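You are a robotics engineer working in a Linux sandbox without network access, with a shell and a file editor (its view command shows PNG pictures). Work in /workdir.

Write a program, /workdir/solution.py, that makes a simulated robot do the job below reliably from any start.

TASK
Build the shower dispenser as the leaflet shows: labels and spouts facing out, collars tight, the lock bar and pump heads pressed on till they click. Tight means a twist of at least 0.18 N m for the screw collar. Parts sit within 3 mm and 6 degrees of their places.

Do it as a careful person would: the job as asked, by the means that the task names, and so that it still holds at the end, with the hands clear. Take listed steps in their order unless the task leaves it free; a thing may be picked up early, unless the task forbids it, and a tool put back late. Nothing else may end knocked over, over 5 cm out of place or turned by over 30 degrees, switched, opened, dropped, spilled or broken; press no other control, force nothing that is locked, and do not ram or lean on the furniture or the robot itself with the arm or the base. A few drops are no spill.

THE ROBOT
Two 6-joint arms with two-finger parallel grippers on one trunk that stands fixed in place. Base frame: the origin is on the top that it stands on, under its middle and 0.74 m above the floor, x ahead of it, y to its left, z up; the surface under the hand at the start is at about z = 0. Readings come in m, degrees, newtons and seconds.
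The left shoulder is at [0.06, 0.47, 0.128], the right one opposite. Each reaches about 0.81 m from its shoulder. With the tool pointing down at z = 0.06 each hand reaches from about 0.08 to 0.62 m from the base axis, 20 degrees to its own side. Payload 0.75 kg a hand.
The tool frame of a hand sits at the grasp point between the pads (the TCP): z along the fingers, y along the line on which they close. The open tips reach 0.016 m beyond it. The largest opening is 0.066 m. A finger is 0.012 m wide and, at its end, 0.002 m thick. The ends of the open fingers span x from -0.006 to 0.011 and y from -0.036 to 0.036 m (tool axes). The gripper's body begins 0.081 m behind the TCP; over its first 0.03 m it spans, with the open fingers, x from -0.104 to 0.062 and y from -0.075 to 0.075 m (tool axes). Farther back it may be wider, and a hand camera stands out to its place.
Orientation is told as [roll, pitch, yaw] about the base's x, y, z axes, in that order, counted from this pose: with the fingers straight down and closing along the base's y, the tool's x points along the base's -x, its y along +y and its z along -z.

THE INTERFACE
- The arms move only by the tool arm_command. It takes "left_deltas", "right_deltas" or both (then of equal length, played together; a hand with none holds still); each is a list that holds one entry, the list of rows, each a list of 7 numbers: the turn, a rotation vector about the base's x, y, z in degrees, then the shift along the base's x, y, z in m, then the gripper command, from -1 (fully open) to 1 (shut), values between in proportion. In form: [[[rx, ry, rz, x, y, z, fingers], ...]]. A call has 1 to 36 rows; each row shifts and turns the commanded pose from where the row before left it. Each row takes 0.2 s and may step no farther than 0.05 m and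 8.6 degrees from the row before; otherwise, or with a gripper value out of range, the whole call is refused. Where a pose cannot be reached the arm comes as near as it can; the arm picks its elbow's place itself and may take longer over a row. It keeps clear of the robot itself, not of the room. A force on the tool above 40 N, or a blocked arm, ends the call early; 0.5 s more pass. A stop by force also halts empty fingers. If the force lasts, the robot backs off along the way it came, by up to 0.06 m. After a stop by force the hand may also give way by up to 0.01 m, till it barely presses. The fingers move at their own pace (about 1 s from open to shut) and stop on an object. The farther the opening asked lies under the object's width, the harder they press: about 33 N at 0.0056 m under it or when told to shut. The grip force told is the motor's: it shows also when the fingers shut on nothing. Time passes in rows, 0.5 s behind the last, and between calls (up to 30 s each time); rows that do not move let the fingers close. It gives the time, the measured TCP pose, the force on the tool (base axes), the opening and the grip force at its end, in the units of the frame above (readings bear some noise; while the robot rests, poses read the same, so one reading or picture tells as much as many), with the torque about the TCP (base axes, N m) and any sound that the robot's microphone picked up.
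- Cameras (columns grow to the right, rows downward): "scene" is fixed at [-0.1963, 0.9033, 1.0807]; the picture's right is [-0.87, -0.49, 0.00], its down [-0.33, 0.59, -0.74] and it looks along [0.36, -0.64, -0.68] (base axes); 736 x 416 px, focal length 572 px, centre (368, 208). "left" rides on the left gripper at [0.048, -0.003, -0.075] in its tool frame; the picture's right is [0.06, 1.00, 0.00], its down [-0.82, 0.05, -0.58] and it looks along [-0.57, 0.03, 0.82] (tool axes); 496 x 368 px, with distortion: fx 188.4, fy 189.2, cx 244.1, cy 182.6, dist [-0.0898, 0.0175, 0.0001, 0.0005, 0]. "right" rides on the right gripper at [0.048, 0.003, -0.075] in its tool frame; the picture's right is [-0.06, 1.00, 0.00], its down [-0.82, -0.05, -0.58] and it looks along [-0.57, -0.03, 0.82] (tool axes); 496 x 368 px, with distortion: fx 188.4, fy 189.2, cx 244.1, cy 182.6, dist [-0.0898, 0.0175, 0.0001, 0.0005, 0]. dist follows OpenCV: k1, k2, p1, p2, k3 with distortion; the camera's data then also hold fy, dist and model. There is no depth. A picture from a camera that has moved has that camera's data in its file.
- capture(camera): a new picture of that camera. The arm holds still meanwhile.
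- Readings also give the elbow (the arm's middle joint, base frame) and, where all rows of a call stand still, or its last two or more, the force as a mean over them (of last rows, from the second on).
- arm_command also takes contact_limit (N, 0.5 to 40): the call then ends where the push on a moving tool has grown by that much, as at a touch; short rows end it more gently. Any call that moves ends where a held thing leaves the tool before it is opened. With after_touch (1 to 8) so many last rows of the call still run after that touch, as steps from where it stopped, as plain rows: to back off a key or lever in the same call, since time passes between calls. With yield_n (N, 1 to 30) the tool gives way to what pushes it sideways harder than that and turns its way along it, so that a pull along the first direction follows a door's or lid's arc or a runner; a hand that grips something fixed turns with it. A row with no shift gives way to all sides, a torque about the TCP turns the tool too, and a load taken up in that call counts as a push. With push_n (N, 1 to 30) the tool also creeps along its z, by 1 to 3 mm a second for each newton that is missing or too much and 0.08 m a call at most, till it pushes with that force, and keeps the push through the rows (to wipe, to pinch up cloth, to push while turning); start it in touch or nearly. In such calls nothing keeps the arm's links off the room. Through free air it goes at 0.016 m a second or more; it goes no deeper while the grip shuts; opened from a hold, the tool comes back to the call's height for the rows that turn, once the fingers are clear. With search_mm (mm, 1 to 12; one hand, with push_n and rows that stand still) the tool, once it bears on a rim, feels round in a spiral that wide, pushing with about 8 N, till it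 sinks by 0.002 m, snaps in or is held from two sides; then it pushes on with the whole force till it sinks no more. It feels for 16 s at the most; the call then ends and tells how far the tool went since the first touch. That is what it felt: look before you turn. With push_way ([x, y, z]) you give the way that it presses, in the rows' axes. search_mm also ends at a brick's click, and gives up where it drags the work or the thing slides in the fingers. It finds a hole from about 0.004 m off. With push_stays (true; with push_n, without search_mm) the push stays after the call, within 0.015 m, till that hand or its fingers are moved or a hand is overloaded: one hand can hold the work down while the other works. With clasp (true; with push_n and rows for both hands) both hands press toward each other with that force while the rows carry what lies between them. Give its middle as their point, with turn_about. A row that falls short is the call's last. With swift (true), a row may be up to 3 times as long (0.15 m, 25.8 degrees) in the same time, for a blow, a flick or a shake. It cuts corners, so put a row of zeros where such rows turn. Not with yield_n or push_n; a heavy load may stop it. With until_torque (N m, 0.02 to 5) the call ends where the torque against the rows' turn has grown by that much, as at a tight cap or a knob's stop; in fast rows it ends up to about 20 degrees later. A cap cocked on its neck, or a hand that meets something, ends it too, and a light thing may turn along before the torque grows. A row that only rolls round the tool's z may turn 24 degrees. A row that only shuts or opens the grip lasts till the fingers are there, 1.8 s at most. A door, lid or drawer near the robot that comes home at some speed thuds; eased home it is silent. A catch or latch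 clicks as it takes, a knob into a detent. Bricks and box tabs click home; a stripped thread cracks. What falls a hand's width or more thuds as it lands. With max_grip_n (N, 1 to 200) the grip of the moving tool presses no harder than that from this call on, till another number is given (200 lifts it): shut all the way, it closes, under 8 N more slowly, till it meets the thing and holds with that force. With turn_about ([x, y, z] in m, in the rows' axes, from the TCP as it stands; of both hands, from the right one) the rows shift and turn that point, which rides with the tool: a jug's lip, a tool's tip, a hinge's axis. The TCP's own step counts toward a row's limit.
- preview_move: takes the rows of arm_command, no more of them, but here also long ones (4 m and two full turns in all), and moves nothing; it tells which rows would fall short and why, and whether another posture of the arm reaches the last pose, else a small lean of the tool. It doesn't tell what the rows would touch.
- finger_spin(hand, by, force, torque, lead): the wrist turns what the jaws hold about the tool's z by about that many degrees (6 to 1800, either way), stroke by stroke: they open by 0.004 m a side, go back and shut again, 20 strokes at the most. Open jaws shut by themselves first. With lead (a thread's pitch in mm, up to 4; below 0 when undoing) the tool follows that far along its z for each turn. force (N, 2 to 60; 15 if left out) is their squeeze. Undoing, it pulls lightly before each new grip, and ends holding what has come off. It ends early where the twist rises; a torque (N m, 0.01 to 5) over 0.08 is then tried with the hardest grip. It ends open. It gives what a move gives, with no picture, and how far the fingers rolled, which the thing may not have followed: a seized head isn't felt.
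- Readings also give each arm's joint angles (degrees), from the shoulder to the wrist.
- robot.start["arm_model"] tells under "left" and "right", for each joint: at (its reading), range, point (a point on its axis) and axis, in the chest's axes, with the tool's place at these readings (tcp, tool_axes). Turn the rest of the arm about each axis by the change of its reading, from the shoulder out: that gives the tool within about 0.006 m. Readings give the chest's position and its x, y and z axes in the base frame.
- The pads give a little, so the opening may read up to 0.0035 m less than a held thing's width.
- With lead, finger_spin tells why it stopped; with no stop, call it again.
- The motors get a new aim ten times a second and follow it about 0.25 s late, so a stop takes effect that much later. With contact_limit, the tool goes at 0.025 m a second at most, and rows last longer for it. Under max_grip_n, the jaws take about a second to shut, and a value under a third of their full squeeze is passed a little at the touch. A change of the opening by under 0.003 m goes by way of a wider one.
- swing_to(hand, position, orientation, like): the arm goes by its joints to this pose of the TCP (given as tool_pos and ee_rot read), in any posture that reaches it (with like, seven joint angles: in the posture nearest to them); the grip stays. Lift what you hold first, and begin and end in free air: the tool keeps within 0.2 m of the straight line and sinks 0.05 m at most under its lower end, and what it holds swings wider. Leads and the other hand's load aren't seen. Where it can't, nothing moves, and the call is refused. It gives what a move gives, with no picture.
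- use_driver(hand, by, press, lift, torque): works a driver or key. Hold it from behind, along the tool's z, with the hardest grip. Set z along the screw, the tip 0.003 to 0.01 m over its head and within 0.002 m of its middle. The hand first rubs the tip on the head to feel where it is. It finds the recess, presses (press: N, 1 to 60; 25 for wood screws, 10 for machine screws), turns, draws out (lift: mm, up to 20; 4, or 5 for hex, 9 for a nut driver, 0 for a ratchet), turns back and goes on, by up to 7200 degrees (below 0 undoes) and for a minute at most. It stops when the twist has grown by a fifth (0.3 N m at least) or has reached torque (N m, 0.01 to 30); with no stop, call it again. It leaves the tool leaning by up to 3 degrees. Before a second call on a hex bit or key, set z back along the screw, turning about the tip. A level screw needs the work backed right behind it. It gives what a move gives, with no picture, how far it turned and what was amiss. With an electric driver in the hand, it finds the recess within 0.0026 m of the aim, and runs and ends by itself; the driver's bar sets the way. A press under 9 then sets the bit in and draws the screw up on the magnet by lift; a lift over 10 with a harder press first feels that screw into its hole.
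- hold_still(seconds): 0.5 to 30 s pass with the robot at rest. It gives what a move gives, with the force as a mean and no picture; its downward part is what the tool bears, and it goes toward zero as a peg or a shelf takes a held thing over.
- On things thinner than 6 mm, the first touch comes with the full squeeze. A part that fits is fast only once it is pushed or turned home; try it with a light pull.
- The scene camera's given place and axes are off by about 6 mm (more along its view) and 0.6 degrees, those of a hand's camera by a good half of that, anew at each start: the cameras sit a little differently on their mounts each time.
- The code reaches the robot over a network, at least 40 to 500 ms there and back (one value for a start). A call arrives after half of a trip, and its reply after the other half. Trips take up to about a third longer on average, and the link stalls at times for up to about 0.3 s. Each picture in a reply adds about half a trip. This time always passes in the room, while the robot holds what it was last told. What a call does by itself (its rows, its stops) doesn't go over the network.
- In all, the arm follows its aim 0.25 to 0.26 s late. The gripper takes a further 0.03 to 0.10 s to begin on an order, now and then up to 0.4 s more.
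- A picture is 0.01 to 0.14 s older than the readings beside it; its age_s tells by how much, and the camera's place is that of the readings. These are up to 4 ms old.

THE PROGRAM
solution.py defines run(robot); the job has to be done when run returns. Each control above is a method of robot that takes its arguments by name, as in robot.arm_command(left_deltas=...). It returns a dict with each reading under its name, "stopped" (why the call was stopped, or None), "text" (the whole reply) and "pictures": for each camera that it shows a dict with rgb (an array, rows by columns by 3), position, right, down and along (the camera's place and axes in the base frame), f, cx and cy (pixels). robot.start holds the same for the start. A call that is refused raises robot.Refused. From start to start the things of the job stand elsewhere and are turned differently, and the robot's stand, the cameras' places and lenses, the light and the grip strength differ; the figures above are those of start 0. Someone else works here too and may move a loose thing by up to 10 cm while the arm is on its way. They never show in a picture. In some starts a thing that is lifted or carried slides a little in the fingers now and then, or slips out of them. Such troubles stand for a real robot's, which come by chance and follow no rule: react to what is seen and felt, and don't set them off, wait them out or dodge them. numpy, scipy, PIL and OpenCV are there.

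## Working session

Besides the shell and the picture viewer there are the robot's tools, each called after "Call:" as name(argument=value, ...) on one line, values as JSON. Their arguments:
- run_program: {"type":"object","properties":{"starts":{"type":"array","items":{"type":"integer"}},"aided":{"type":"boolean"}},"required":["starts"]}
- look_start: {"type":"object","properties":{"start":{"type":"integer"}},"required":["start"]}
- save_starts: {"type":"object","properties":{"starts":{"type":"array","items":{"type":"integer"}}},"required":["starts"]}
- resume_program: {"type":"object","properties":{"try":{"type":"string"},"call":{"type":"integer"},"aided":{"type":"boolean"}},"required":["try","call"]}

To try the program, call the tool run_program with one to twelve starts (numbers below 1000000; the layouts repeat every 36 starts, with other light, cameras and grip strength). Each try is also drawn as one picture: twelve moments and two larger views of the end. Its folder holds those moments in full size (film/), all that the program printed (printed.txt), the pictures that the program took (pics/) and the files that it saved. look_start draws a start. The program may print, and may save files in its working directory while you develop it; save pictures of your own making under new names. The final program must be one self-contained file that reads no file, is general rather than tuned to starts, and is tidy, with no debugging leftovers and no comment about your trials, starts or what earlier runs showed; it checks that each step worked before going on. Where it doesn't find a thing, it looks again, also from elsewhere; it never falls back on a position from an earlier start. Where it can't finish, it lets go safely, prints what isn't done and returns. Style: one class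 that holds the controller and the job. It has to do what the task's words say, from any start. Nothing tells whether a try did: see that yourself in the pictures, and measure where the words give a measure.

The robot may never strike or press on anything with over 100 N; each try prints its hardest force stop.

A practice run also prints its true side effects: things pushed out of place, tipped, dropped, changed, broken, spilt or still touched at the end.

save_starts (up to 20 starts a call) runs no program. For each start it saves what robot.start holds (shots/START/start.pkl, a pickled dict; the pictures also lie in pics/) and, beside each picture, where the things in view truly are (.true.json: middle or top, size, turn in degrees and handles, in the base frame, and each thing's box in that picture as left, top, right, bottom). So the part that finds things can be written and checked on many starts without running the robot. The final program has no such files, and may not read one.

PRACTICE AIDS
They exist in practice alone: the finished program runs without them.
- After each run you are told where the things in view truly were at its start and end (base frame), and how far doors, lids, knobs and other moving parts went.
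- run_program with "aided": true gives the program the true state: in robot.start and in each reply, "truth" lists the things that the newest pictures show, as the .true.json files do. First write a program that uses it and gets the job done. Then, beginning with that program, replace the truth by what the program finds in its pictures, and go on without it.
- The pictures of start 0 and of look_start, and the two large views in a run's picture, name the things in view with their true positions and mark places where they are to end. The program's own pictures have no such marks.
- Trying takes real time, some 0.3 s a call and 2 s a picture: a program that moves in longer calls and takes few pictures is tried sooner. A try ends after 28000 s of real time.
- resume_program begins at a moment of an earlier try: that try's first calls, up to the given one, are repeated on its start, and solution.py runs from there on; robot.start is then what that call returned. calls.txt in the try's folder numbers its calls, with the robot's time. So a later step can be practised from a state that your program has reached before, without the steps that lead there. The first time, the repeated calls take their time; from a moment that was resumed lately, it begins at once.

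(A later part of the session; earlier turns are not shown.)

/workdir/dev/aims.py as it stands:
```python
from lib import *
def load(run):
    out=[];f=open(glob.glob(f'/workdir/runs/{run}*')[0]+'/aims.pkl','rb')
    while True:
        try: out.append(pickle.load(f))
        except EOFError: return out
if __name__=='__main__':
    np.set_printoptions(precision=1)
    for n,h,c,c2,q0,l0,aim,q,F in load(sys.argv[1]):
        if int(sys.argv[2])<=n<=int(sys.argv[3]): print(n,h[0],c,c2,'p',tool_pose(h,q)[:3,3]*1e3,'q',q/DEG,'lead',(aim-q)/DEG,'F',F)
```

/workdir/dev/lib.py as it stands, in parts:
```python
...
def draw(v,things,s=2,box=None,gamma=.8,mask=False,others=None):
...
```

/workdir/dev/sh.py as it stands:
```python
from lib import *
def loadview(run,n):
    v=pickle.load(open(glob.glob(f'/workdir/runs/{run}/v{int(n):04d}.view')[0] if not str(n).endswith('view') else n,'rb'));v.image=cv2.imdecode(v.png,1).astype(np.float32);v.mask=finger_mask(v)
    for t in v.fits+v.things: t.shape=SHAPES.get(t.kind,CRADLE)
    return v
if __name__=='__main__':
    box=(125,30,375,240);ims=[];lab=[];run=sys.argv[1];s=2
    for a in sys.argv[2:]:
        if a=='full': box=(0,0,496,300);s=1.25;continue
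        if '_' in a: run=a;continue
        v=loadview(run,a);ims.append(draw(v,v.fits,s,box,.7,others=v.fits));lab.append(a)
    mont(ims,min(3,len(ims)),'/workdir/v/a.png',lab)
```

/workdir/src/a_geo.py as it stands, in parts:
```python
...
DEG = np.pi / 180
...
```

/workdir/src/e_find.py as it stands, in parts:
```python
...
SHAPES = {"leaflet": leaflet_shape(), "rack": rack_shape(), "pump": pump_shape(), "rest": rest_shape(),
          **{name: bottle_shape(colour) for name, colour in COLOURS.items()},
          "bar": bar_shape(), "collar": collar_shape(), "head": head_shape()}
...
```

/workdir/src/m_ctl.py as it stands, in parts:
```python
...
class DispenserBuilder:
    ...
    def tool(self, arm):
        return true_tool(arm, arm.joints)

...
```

Call:
run_program(starts=[13,3,11], aided=true)

```text
start 13: the program ran to its end; ended at 1300 s after 751 calls; force stops 26, the hardest at 57 N; side effects: none; picture: runs/021_start13/film.png
truly, at the start (base frame, m): orange dispenser bottle middle [0.049, 0.189, 0.071], turned 53.0 degrees; dip tube pump middle [0.395, -0.33, 0.094], turned -90.0 degrees; white dispenser bottle middle [0.421, 0.306, 0.071], turned 125.0 degrees; dip tube pump middle [0.395, -0.39, 0.094], turned -90.0 degrees; green dispenser bottle middle [0.409, 0.066, 0.071], turned -72.0 degrees; dip tube pump middle [0.395, -0.45, 0.094], turned -90.0 degrees; screw collar middle [0.323, -0.388, 0.009], turned -36.0 degrees; pump head middle [0.422, -0.007, 0.011], turned 109.0 degrees; screw collar middle [0.383, -0.088, 0.009], turned 138.0 degrees; pump head middle [0.211, -0.292, 0.011], turned 95.0 degrees; screw collar middle [0.412, -0.227, 0.009], turned -155.0 degrees; pump head middle [0.2, -0.217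, 0.011], turned -74.0 degrees; lock bar middle [0.155, 0.006, 0.003], turned -77.0 degrees
truly, at the end (base frame, m): orange dispenser bottle middle [0.3, -0.03, 0.079], turned -90.0 degrees; dip tube pump middle [0.3, -0.028, 0.107], turned -104.0 degrees; white dispenser bottle middle [0.301, -0.104, 0.08], turned -90.0 degrees; dip tube pump middle [0.301, -0.107, 0.108], turned -19.0 degrees; green dispenser bottle middle [0.3, -0.167, 0.079], turned -90.0 degrees; dip tube pump middle [0.319, -0.067, 0.064], turned -16.0 degrees; screw collar middle [0.323, -0.388, 0.009], turned -36.0 degrees; pump head middle [0.422, -0.007, 0.011], turned 109.0 degrees; screw collar middle [0.383, -0.088, 0.009], turned 138.0 degrees; pump head middle [0.211, -0.292, 0.011], turned 95.0 degrees; pump head middle [0.2, -0.217, 0.011], turned -74.0 degrees; lock bar middle [0.155, 0.006, 0.003], turned -77.0 degrees
Setback: the white slipped out of the fingers
Setback: the pump does not go into its place
Setback: the pump is not where it was put
Setback: the pump does not go into its place
Setback: the pump does not go into its place
Setback: the pump does not go into its place
Setback: the pump does not go into its place
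Setback: the pump does not go into its place
Setback: the pump does not go into its place
Setback: the pump is not where it was put
Not done: the white bottle's pump, the green bottle's pump, the orange bottle's collar, the white bottle's collar, the green bottle's collar, the lock bar, the orange bottle's pump head, the white bottle's pump head, the green bottle's pump head

start 3: the program ran to its end; ended at 1094 s after 532 calls; force stops 3, the hardest at 50 N; side effects: none; picture: runs/021_start3/film.png
truly, at the start (base frame, m): orange dispenser bottle middle [0.322, 0.157, 0.071], turned 119.0 degrees; dip tube pump middle [0.345, -0.18, 0.094], turned -90.0 degrees; white dispenser bottle middle [0.343, 0.443, 0.071], turned 60.0 degrees; dip tube pump middle [0.345, -0.24, 0.094], turned -90.0 degrees; green dispenser bottle middle [0.282, 0.306, 0.071], turned -179.0 degrees; dip tube pump middle [0.345, -0.3, 0.094], turned -90.0 degrees; screw collar middle [0.371, 0.049, 0.009], turned -33.0 degrees; pump head middle [0.206, -0.383, 0.011], turned -86.0 degrees; screw collar middle [0.086, 0.01, 0.009], turned -86.0 degrees; pump head middle [0.448, -0.205, 0.011], turned -127.0 degrees; screw collar middle [0.356, -0.054, 0.009], turned 127.0 degrees; pump head middle [0.123, -0.101, 0.011], turned 22.0 degrees; lock bar middle [0.057, 0.231, 0.003], turned 170.0 degrees; leaflet middle [0.601, 0.013, 0.133], turned -88.0 degrees
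truly, at the end (base frame, m): orange dispenser bottle middle [0.251, 0.118, 0.079], turned -90.0 degrees; dip tube pump middle [0.239, 0.195, 0.011], turned 98.0 degrees; white dispenser bottle middle [0.25, 0.049, 0.079], turned -91.0 degrees; dip tube pump middle [0.333, 0.188, 0.012], turned 111.0 degrees; green dispenser bottle middle [0.249, -0.019, 0.079], turned -90.0 degrees; dip tube pump middle [0.312, 0.224, 0.013], turned -41.0 degrees; screw collar middle [0.371, 0.049, 0.009], turned -33.0 degrees; pump head middle [0.206, -0.383, 0.011], turned -86.0 degrees; screw collar middle [0.086, 0.01, 0.009], turned -86.0 degrees; pump head middle [0.448, -0.205, 0.011], turned -127.0 degrees; screw collar middle [0.356, -0.054, 0.009], turned 127.0 degrees; pump head middle [0.123, -0.101, 0.011], turned 22.0 degrees; lock bar middle [0.057, 0.231, 0.003], turned 170.0 degrees
Setback: the pump is not where it was put
Setback: the pump is not where it was put
Setback: the pump is not where it was put
Setback: the pump is not where it was
Setback: the pump was not found
Setback: the pump was not found
Not done: the orange bottle's pump, the white bottle's pump, the green bottle's pump, the orange bottle's collar, the white bottle's collar, the green bottle's collar, the lock bar, the orange bottle's pump head, the white bottle's pump head, the green bottle's pump head

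start 11: the program ran to its end; ended at 1581 s after 638 calls; force stops 8, the hardest at 52 N; side effects: none; picture: runs/021_start11/film.png
truly, at the start (base frame, m): orange dispenser bottle middle [0.069, 0.106, 0.071], turned 97.0 degrees; dip tube pump middle [0.395, -0.23, 0.094], turned -90.0 degrees; white dispenser bottle middle [0.4, 0.319, 0.071], turned -15.0 degrees; dip tube pump middle [0.395, -0.29, 0.094], turned -90.0 degrees; green dispenser bottle middle [0.438, 0.215, 0.071], turned 84.0 degrees; dip tube pump middle [0.395, -0.35, 0.094], turned -90.0 degrees; screw collar middle [0.087, -0.085, 0.009], turned 141.0 degrees; pump head middle [0.155, 0.077, 0.011], turned -165.0 degrees; screw collar middle [0.269, -0.301, 0.009], turned -132.0 degrees; pump head middle [0.221, -0.178, 0.011], turned -169.0 degrees; screw collar middle [0.339, -0.269, 0.009], turned -122.0 degrees; pump head middle [0.539, -0.358, 0.011], turned -66.0 degrees; lock bar middle [0.293, 0.3, 0.01], turned 97.0 degrees; leaflet middle [0.599, -0.088, 0.133], turned -72.0 degrees
truly, at the end (base frame, m): orange dispenser bottle middle [0.299, 0.068, 0.079], turned -90.0 degrees; dip tube pump middle [0.17, 0.069, 0.01], turned 17.0 degrees; white dispenser bottle middle [0.3, 0.0, 0.079], turned -90.0 degrees; dip tube pump middle [0.362, 0.166, 0.01], turned -79.0 degrees; green dispenser bottle middle [0.3, -0.068, 0.079], turned -90.0 degrees; dip tube pump middle [0.356, 0.081, 0.012], turned -141.0 degrees; screw collar middle [0.087, -0.085, 0.009], turned 141.0 degrees; pump head middle [0.154, 0.077, 0.011], turned -167.0 degrees; screw collar middle [0.269, -0.301, 0.009], turned -132.0 degrees; pump head middle [0.221, -0.178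, 0.011], turned -169.0 degrees; screw collar middle [0.339, -0.269, 0.009], turned -122.0 degrees; pump head middle [0.539, -0.358, 0.011], turned -66.0 degrees; lock bar middle [0.293, 0.3, 0.01], turned 97.0 degrees
Setback: the pump is not where it was put
Setback: the pump is not where it was put
Setback: the pump is not where it was put
Setback: the pump was not found
Setback: the left arm finds no free way
Setback: the pump was not found
Not done: the orange bottle's pump, the white bottle's pump, the green bottle's pump, the orange bottle's collar, the white bottle's collar, the green bottle's collar, the lock bar, the orange bottle's pump head, the white bottle's pump head, the green bottle's pump head
```

```bash
cd /workdir && grep -m1 -A26 "MOVE pump" runs/021_start3/log.txt | cut -c1-170; echo; grep -m1 -A22 "MOVE white" runs/021_start13/log.txt | cut -c1-170
```

```text
170 MOVE pump right 4.1 (4 2) (4 5)  t 293
174 sight/reach_for pump m0.85/46 [ 0.1 -0.1  0.1] [-0.6 -0.3  0.4] T [0.345, -0.18, 0.094] y-90 t0 z0.011
179 lower (1.8 13.7) (0.6 -0.9) [-0.2  0.4  2.6]
180 shut 12.3 33.4
185 held pump m0.68/38 [-6.2  2.4 -0.4] [-1.1 -2.3 -1.2] T [0.24, 0.086, 0.248] y-43 t1 z0.165
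185 sight/approach orange m0.93/30 [-0.3 -0.   0.2] [-0.4  1.   0.1] T [0.25, 0.117, 0.079] y-90 t0 z0.008
187 held pump m0.78/39 [-1.   0.5 -0.1] [ 0.1  0.7 -2.8] T [0.252, 0.123, 0.245] y-43 t6 z0.161
192 lower (0.7 17.0) (0.3 -0.1) [ 4.2 11.4  4. ]
194 held pump m0.72/39 [-0.1  0.7 -0.3] [-0.2  0.1  0.4] T [0.249, 0.131, 0.213] y-44 t13 z0.129
195   # arm_command {'stopped': 'stopped in row 3 (right hand): the force on the tool passed its limit at 47 N (the readings are from after the stop)'}
214 lower (2.2 52.4) (1.6 2.9) [ 2.6  7.7 11.5]
215   # arm_command {'heard': 'thud'}
218 sight/confirm pump m0.22/40 [-0.2 -0.2 -0.1] [-0.4  1.8 -0. ] T [0.239, 0.195, 0.011] y98 t87 z-0.012
218 look_at confirm
222 sight/confirm pump m0.44/44 [-0.  -0.   0.5] [-0.3  0.5 -0.1] T [0.239, 0.195, 0.011] y98 t87 z-0.012
222 SETBACK the pump is not where it was put 371.5
225 MOVE pump right 4.4 (4 6) (4 5)  t 374
228 sight/reach_for pump m0.92/38 [ 0.1 -0.1 -0.3] [-0.2 -1.3  0.2] T [0.345, -0.24, 0.094] y-90 t0 z0.011
232 lower (1.8 12.8) (1.0 -1.0) [ 1.3 -0.5  3.1]
234 shut 12.3 32.9
239 held pump m0.75/32 [-12.7   4.1  -0.5] [-0.9 -2.7  0.9] T [0.242, 0.083, 0.246] y-113 t1 z0.163
239 sight/approach orange m0.94/31 [-0.3  0.1  0. ] [-0.7  1.8  0.1] T [0.25, 0.118, 0.079] y-90 t0 z0.008
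241 held pump m0.72/34 [ 0.1 -0.1  0. ] [-0.2 -0.4 -4.2] T [0.252, 0.128, 0.241] y-113 t12 z0.157
250 lower (2.2 17.3) (0.6 -5.1) [2.  5.9 3.3]
252 held pump m0.61/34 [ 0.5  0.2 -0.1] [-0.1  0.1 -0. ] T [0.252, 0.133, 0.153] y-113 t14 z0.069
263 lower (1.5 42.7) (1.5 3.7) [ 0.9  6.9 13.7]
265   # swing_to {'heard': 'thud'}

118 MOVE white left 2.6 (8 5) (8 5)  t 219
120 sight/reach_for white m0.95/40 [ 0.  -0.  -0.7] [ 0.  -0.   0.5] T [0.421, 0.306, 0.071] y125 t0 z0.0
123 lower (0.4 10.1) (0.8 -2.2) [ 1.  -1.   2.5]
127 shut 25.2 32.7
128 SETBACK the white slipped out of the fingers 233.4
131 look_at seek
134 add white [423.8 306.5   0.3] 34 0 m0.89/60 T [0.424, 0.304, 0.071] y124 t0 z0.0
134 look_at face
138 MOVE white left 3.1 (8 5) (8 5)  t 251
141 sight/reach_for white m0.97/40 [-0.  -0.   0.4] [0.1 0.3 0.4] T [0.424, 0.304, 0.071] y124 t0 z0.0
144 lower (0.7 12.1) (0.9 -0.1) [ 1.  -0.1  2.1]
145 shut 25.3 33.4
151 held white m0.83/29 [ 0.3 -0.3  0.1] [1.1 1.6 0.5] T [0.305, -0.093, 0.13] y-90 t0 z0.059
151 sight/approach cradle m0.94/103 [-0.   0.1 -0. ] [-0.7  0.5  0.1] 
153 held white m0.89/27 [-0.1 -0.1  0.3] [ 0.1 -0.2  0. ] T [0.296, -0.098, 0.12] y-90 t1 z0.049
161 lower (3.0 18.5) (2.4 -3.5) [ 2.7 -4.3  2.7]
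163 held white m0.83/30 [-0.1  0.1  0.1] [-0.3 -0.4 -0.8] T [0.299, -0.1, 0.086] y-90 t0 z0.016
169 lower (0.7 9.0) (2.4 2.4) [ 5.3 -8.3  7.8]
173 sight/confirm white m0.85/40 [-0.6  0.2 -0.4] [-5.1  5.9 -0.1] T [0.3, -0.099, 0.079] y-89 t0 z0.008
173 look_at face
178 look_at face
183 MOVE green right 2.1 (3 3) (3 3)  t 328
188 sight/reach_for green m0.76/56 [ 0.1 -0.1 -0.7] [-0.   0.6 -0.2] T [0.409, 0.066, 0.071] y-72 t0 z0.0
```

```bash
cd /workdir && grep -h "held pump" runs/021_start11/log.txt | head -4 | cut -c1-120;  grep "MOVE pump" runs/021_start*/log.txt | cut -c1-90; cat > dev/t.py <<'EOF'
from sh import *
ims=[]
for r,n in [('021_start3',185),('021_start3',239)]:
    v=loadview(r,n);t=Record(shape=SHAPES['pump'],pose=v.tool@v.hold);ims.append(draw(v,[t],4,(185,0,305,215),.7))
v=loadview('021_start13',173);ims.append(draw(v,v.fits+[t for t in v.things if t.kind=='cradle'],4,(130,30,380,245),.7))
cv2.imwrite('v/a.png',np.hstack(ims))
EOF
python3 dev/t.py
```

```text
189 held pump m0.76/40 [-5.5  4.  -0.5] [-0.9 -1.2 -3.1] T [0.284, 0.041, 0.243] y-76 t3 z0.16
191 held pump m0.74/39 [-0.5  0.3 -0. ] [-0.1 -0.2  0. ] T [0.303, 0.074, 0.243] y-75 t5 z0.159
203 held pump m0.64/35 [-7.   1.3  0.7] [-0.1 -1.5  3.8] T [0.308, 0.082, 0.215] y-73 t6 z0.131
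217 held pump m0.73/31 [-2.4  2.1 -0.3] [-0.6 -0.7  2.5] T [0.287, 0.044, 0.249] y-74 t4 z0.165
runs/021_start11/log.txt:172 MOVE pump right 3.6 (4 3) (4 4)  t 346
runs/021_start11/log.txt:276 MOVE pump right 3.7 (4 3) (4 6)  t 553
runs/021_start11/log.txt:362 MOVE pump right 3.7 (4 2) (4 6)  t 704
runs/021_start13/log.txt:219 MOVE pump right 0.7 (7 19) (7 18)  t 381
runs/021_start13/log.txt:257 MOVE pump right 0.2 (1 1) (1 4)  t 434
runs/021_start13/log.txt:379 MOVE pump right 0.4 (1 0) (1 2)  t 613
runs/021_start3/log.txt:170 MOVE pump right 4.1 (4 2) (4 5)  t 293
runs/021_start3/log.txt:225 MOVE pump right 4.4 (4 6) (4 5)  t 374
runs/021_start3/log.txt:274 MOVE pump right 4.5 (4 1) (4 5)  t 448
runs/021_start3/log.txt:362 MOVE pump left 0.4 (1 17) (1 16)  t 574
```

View /workdir/v/a.png

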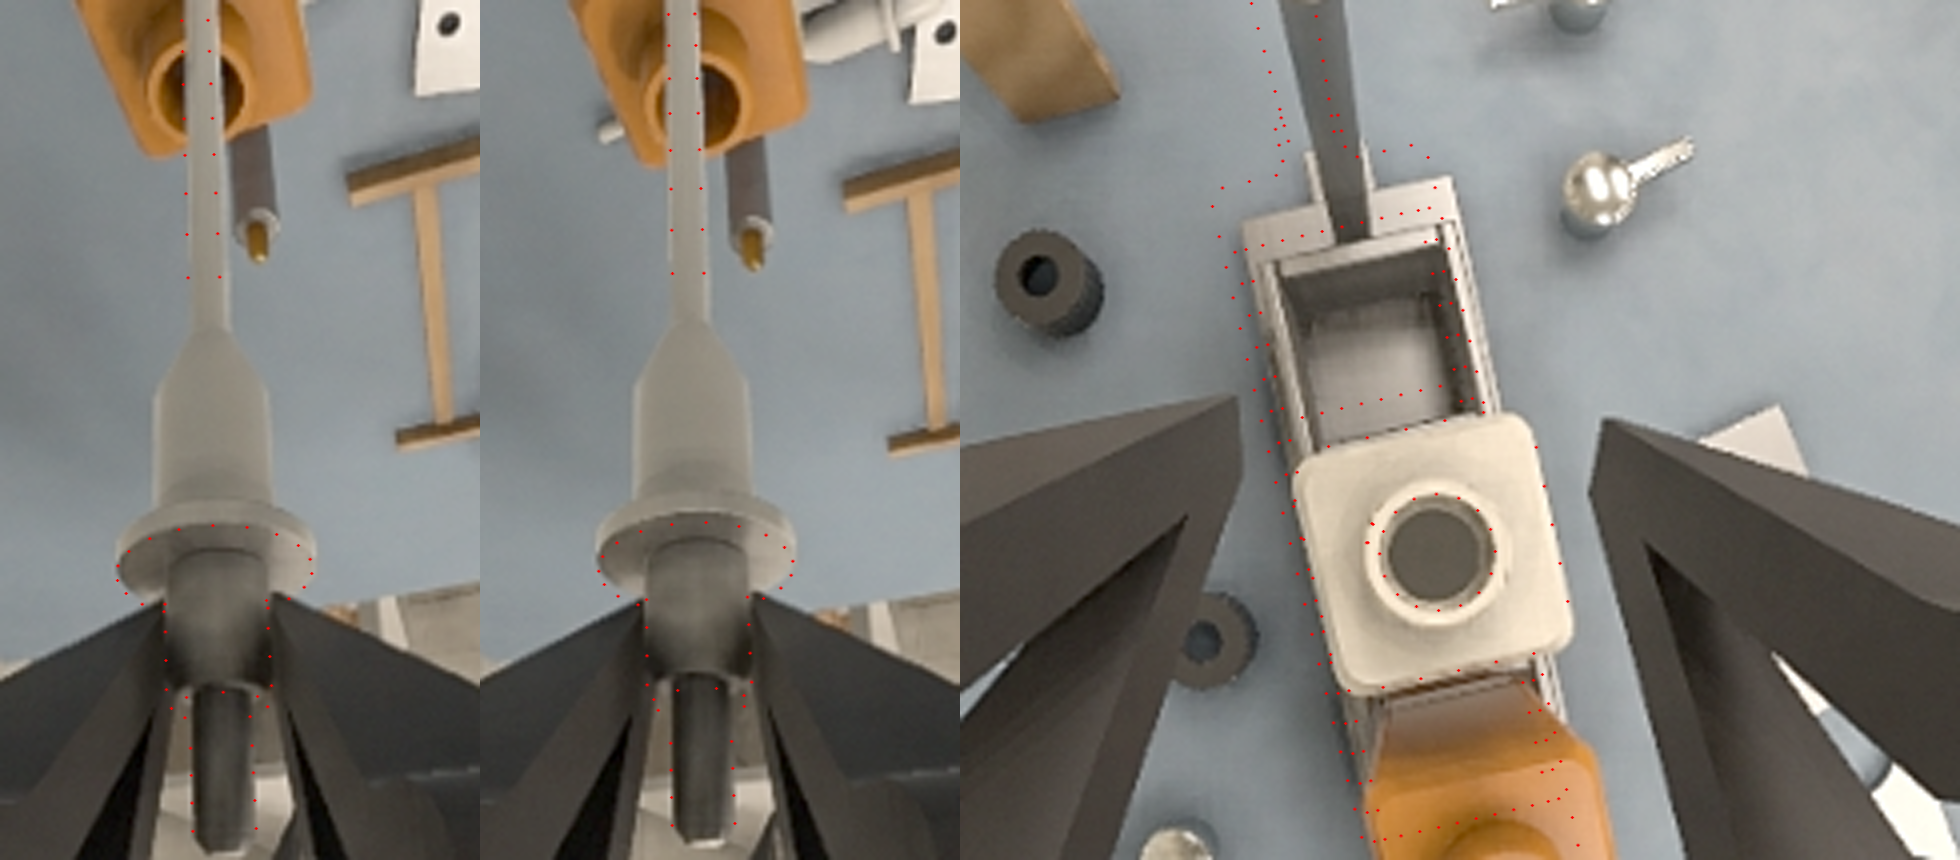

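```bash
cd /workdir && python3 dev/aims.py 021_start13 165 177; sed -n 168,175p runs/021_start13/calls.txt; ls runs/021_start13/pics | grep left | sed -n 30,60p | tr '\n' ' '; cat > dev/t.py <<'EOF'
from sh import *
for n in (163,173): v=loadview('021_start13',n);print(v.joints/DEG)
EOF
python3 dev/t.py
```

```text
165 l correct settle p [302.5 -92.1 165.5] q [ -58.8   38.6   50.1  -26.5   69.9 -129.4] lead [-0.3 -1.6 -0.3 -0.1 -0.9 -0. ] F [-2.3  5.2 -3.5]
166 l correct lower p [303.8 -93.7 164.8] q [ -58.8   38.7   50.1  -26.5   69.3 -129.4] lead [-0.3 -0.6  0.3 -0.1 -0.9  0.3] F [-0.1  0.4  3. ]
167 l correct lower p [303.8 -94.1 158.9] q [ -58.8   39.    50.6  -26.6   68.8 -129. ] lead [-0.3 -0.5  0.3  0.  -0.6  0.1] F [ 2.7 -3.3  5.8]
168 l correct lower p [303.9 -94.3 158.8] q [ -58.8   39.1   50.6  -26.7   68.8 -129. ] lead [-0.4 -0.8  0.8  0.2 -0.8  0.2] F [ 4.7 -4.3 10.3]
169 l correct lower p [303.7 -93.9 158.8] q [ -58.8   38.8   51.1  -26.8   68.5 -128.7] lead [-0.4 -1.1  0.8  0.3 -0.6  0.1] F [ 5.3 -8.3  7.8]
172 l follow glide p [299.8 -94.1 209.2] q [ -59.1   40.1   39.1  -25.5   78.2 -132.9] lead [ 0.1 -0.6 -0.4  0.  -0.2 -0.4] F [-6.4  9.9 -4. ]
174 l follow sweep p [432.9 277.5 275.5] q [-22.1   5.7  74.9 -10.9  89.9  -4.9] lead [ 29.4 -28.3  28.9  11.1   8.3 102.2] F [ 6.8 -1.7  3. ]
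176 r follow sweep p [ 244.  -175.6  185.1] q [ 66.8 -20.4 126.3 -22.4  44.1  42.6] lead [ 1.4 -0.1 -1.5 -1.4  2.2  1.3] F [0.5 0.3 2.6]
177 r follow sweep p [ 244.8 -175.3  167. ] q [ 66.8 -19.2 128.9 -24.4  40.5  45.3] lead [ 1.4 -0.1 -1.2 -1.3  2.1  1.2] F [-0.1  0.2  2.5]
168 294.5 s arm_command
169 295.7 s arm_command
170 296.6 s arm_command
171 301.2 s swing_to
172 303.1 s arm_command
173 303.2 s capture
174 307.6 s arm_command
175 313.4 s swing_to
036_left.png 077_left.json 077_left.png 090_left.json 090_left.png 093_left.json 093_left.png 106_left.json 106_left.png 108_left.json 108_left.png 118_left.json 118_left.png 127_left.json 127_left.png 131_left.json 131_left.png 142_left.json 142_left.png 144_left.json 144_left.png 160_left.json 160_left.png 164_left.json 164_left.png 168_left.json 168_left.png 179_left.json 179_left.png 181_left.json 181_left.png [ -58.87   38.99   49.09  -26.21   70.74 -129.87]
[ -59.12   40.47   38.45  -25.45   78.51 -133.07]
```

```bash
cd /workdir && for s in 13 3 11; do awk '{d=$2-p;p=$2; if($4=="swing_to") printf "%s:%.1f ",$1,d}' runs/021_start$s/calls.txt; echo; done; awk '{d=$2-p;p=$2; if($4=="swing_to") printf "%s:%.1f ",$1,d}' runs/020_start11/calls.txt; echo; python3 dev/aims.py 021_start13 174 200 | awk '{print}' | cut -c1-150 | head -8;  cat runs/021_start13/pics/179_left.json | head -c 700
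```

```text
1:2.0 2:2.1 104:1.7 108:4.4 111:4.7 130:0.8 171:4.6 175:5.8 197:0.8 214:0.8 255:0.7 280:0.8 302:0.8 313:0.8 315:0.8 336:0.8 348:0.8 372:0.8 378:0.8 403:0.9 416:0.8 436:0.9 438:0.8 449:0.8 474:0.8 486:0.9 488:0.8 510:0.8 529:0.8 548:0.8 550:0.8 571:0.8 588:0.8 605:0.8 607:0.8 624:0.9 643:0.9 660:0.8 662:0.8 679:0.8 697:0.7 717:0.8 719:0.9 744:0.8 
1:2.7 2:2.6 88:0.8 126:0.8 168:0.8 216:0.8 224:0.7 265:0.8 273:0.8 301:0.8 312:0.8 349:0.8 357:0.8 366:0.8 396:0.8 445:0.7 464:0.8 529:0.8 
1:2.9 2:2.9 89:0.9 120:0.9 166:1.0 214:1.0 245:0.9 268:0.9 275:1.0 302:1.0 328:0.9 354:0.9 361:1.0 405:0.9 413:1.0 485:0.9 489:0.9 510:0.9 547:0.9 600:0.9 635:1.0 
1:2.9 2:2.9 90:1.0 122:1.0 153:0.9 183:0.9 211:0.9 241:0.9 274:0.9 288:0.9 317:0.9 330:0.9 360:0.9 378:1.0 429:1.0 
174 l follow sweep p [432.9 277.5 275.5] q [-22.1   5.7  74.9 -10.9  89.9  -4.9] lead [ 29.4 -28.3  28.9  11.1   8.3 102.2] F [ 6.8 -1.7  3. ]
176 r follow sweep p [ 244.  -175.6  185.1] q [ 66.8 -20.4 126.3 -22.4  44.1  42.6] lead [ 1.4 -0.1 -1.5 -1.4  2.2  1.3] F [0.5 0.3 2.6]
177 r follow sweep p [ 244.8 -175.3  167. ] q [ 66.8 -19.2 128.9 -24.4  40.5  45.3] lead [ 1.4 -0.1 -1.2 -1.3  2.1  1.2] F [-0.1  0.2  2.5]
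179 r follow sweep p [ 243.8 -174.2  213.1] q [ 66.3 -21.9 122.2 -19.2  48.3  38.5] lead [ 0.7 -0.9 -2.1 -0.7  1.9  0.6] F [ 0.   0.  -3.2]
180 r follow sweep p [ 299.6 -500.   270.1] q [ -7.5 -21.8 103.9   0.5  98.  -97.1] lead [ 0.3 -0.9 -1.1 -0.3  0.2 -0.2] F [-2.5  1.3 -3.8]
181 l follow sweep p [209.7 -28.9 185.9] q [-81.7  18.2  78.6  25.   64.3 -60.2] lead [ 0.3 -0.4 -0.2  0.5 -0.3 -0.1] F [0.1 0.  1. ]
182 l follow sweep p [213.3 -27.4 167.5] q [-81.4  18.7  81.6  26.2  61.2 -62.2] lead [ 0.3 -0.3 -0.2  0.3 -0.2 -0. ] F [ 0.5 -0.3  1.2]
184 l follow sweep p [212.4 -28.8 188.2] q [-81.5  18.3  78.   25.1  64.8 -60.4] lead [ 0.2 -2.  -0.5  0.  -0.2  0.3] F [ 1.2 -1.3 -3.3]
{"position": [0.312, -0.086, 0.2995], "right": [-0.9746, 0.2155, 0.0597], "down": [0.2178, 0.9754, 0.0356], "along": [-0.0505, 0.0477, -0.9976], "f": 188.4, "cx": 244.1, "cy": 182.6, "fy": 189.2, "dist": [-0.0898, 0.0175, 0.0001, 0.0005, 0], "model": "radial", "age_s": 0.103}
```

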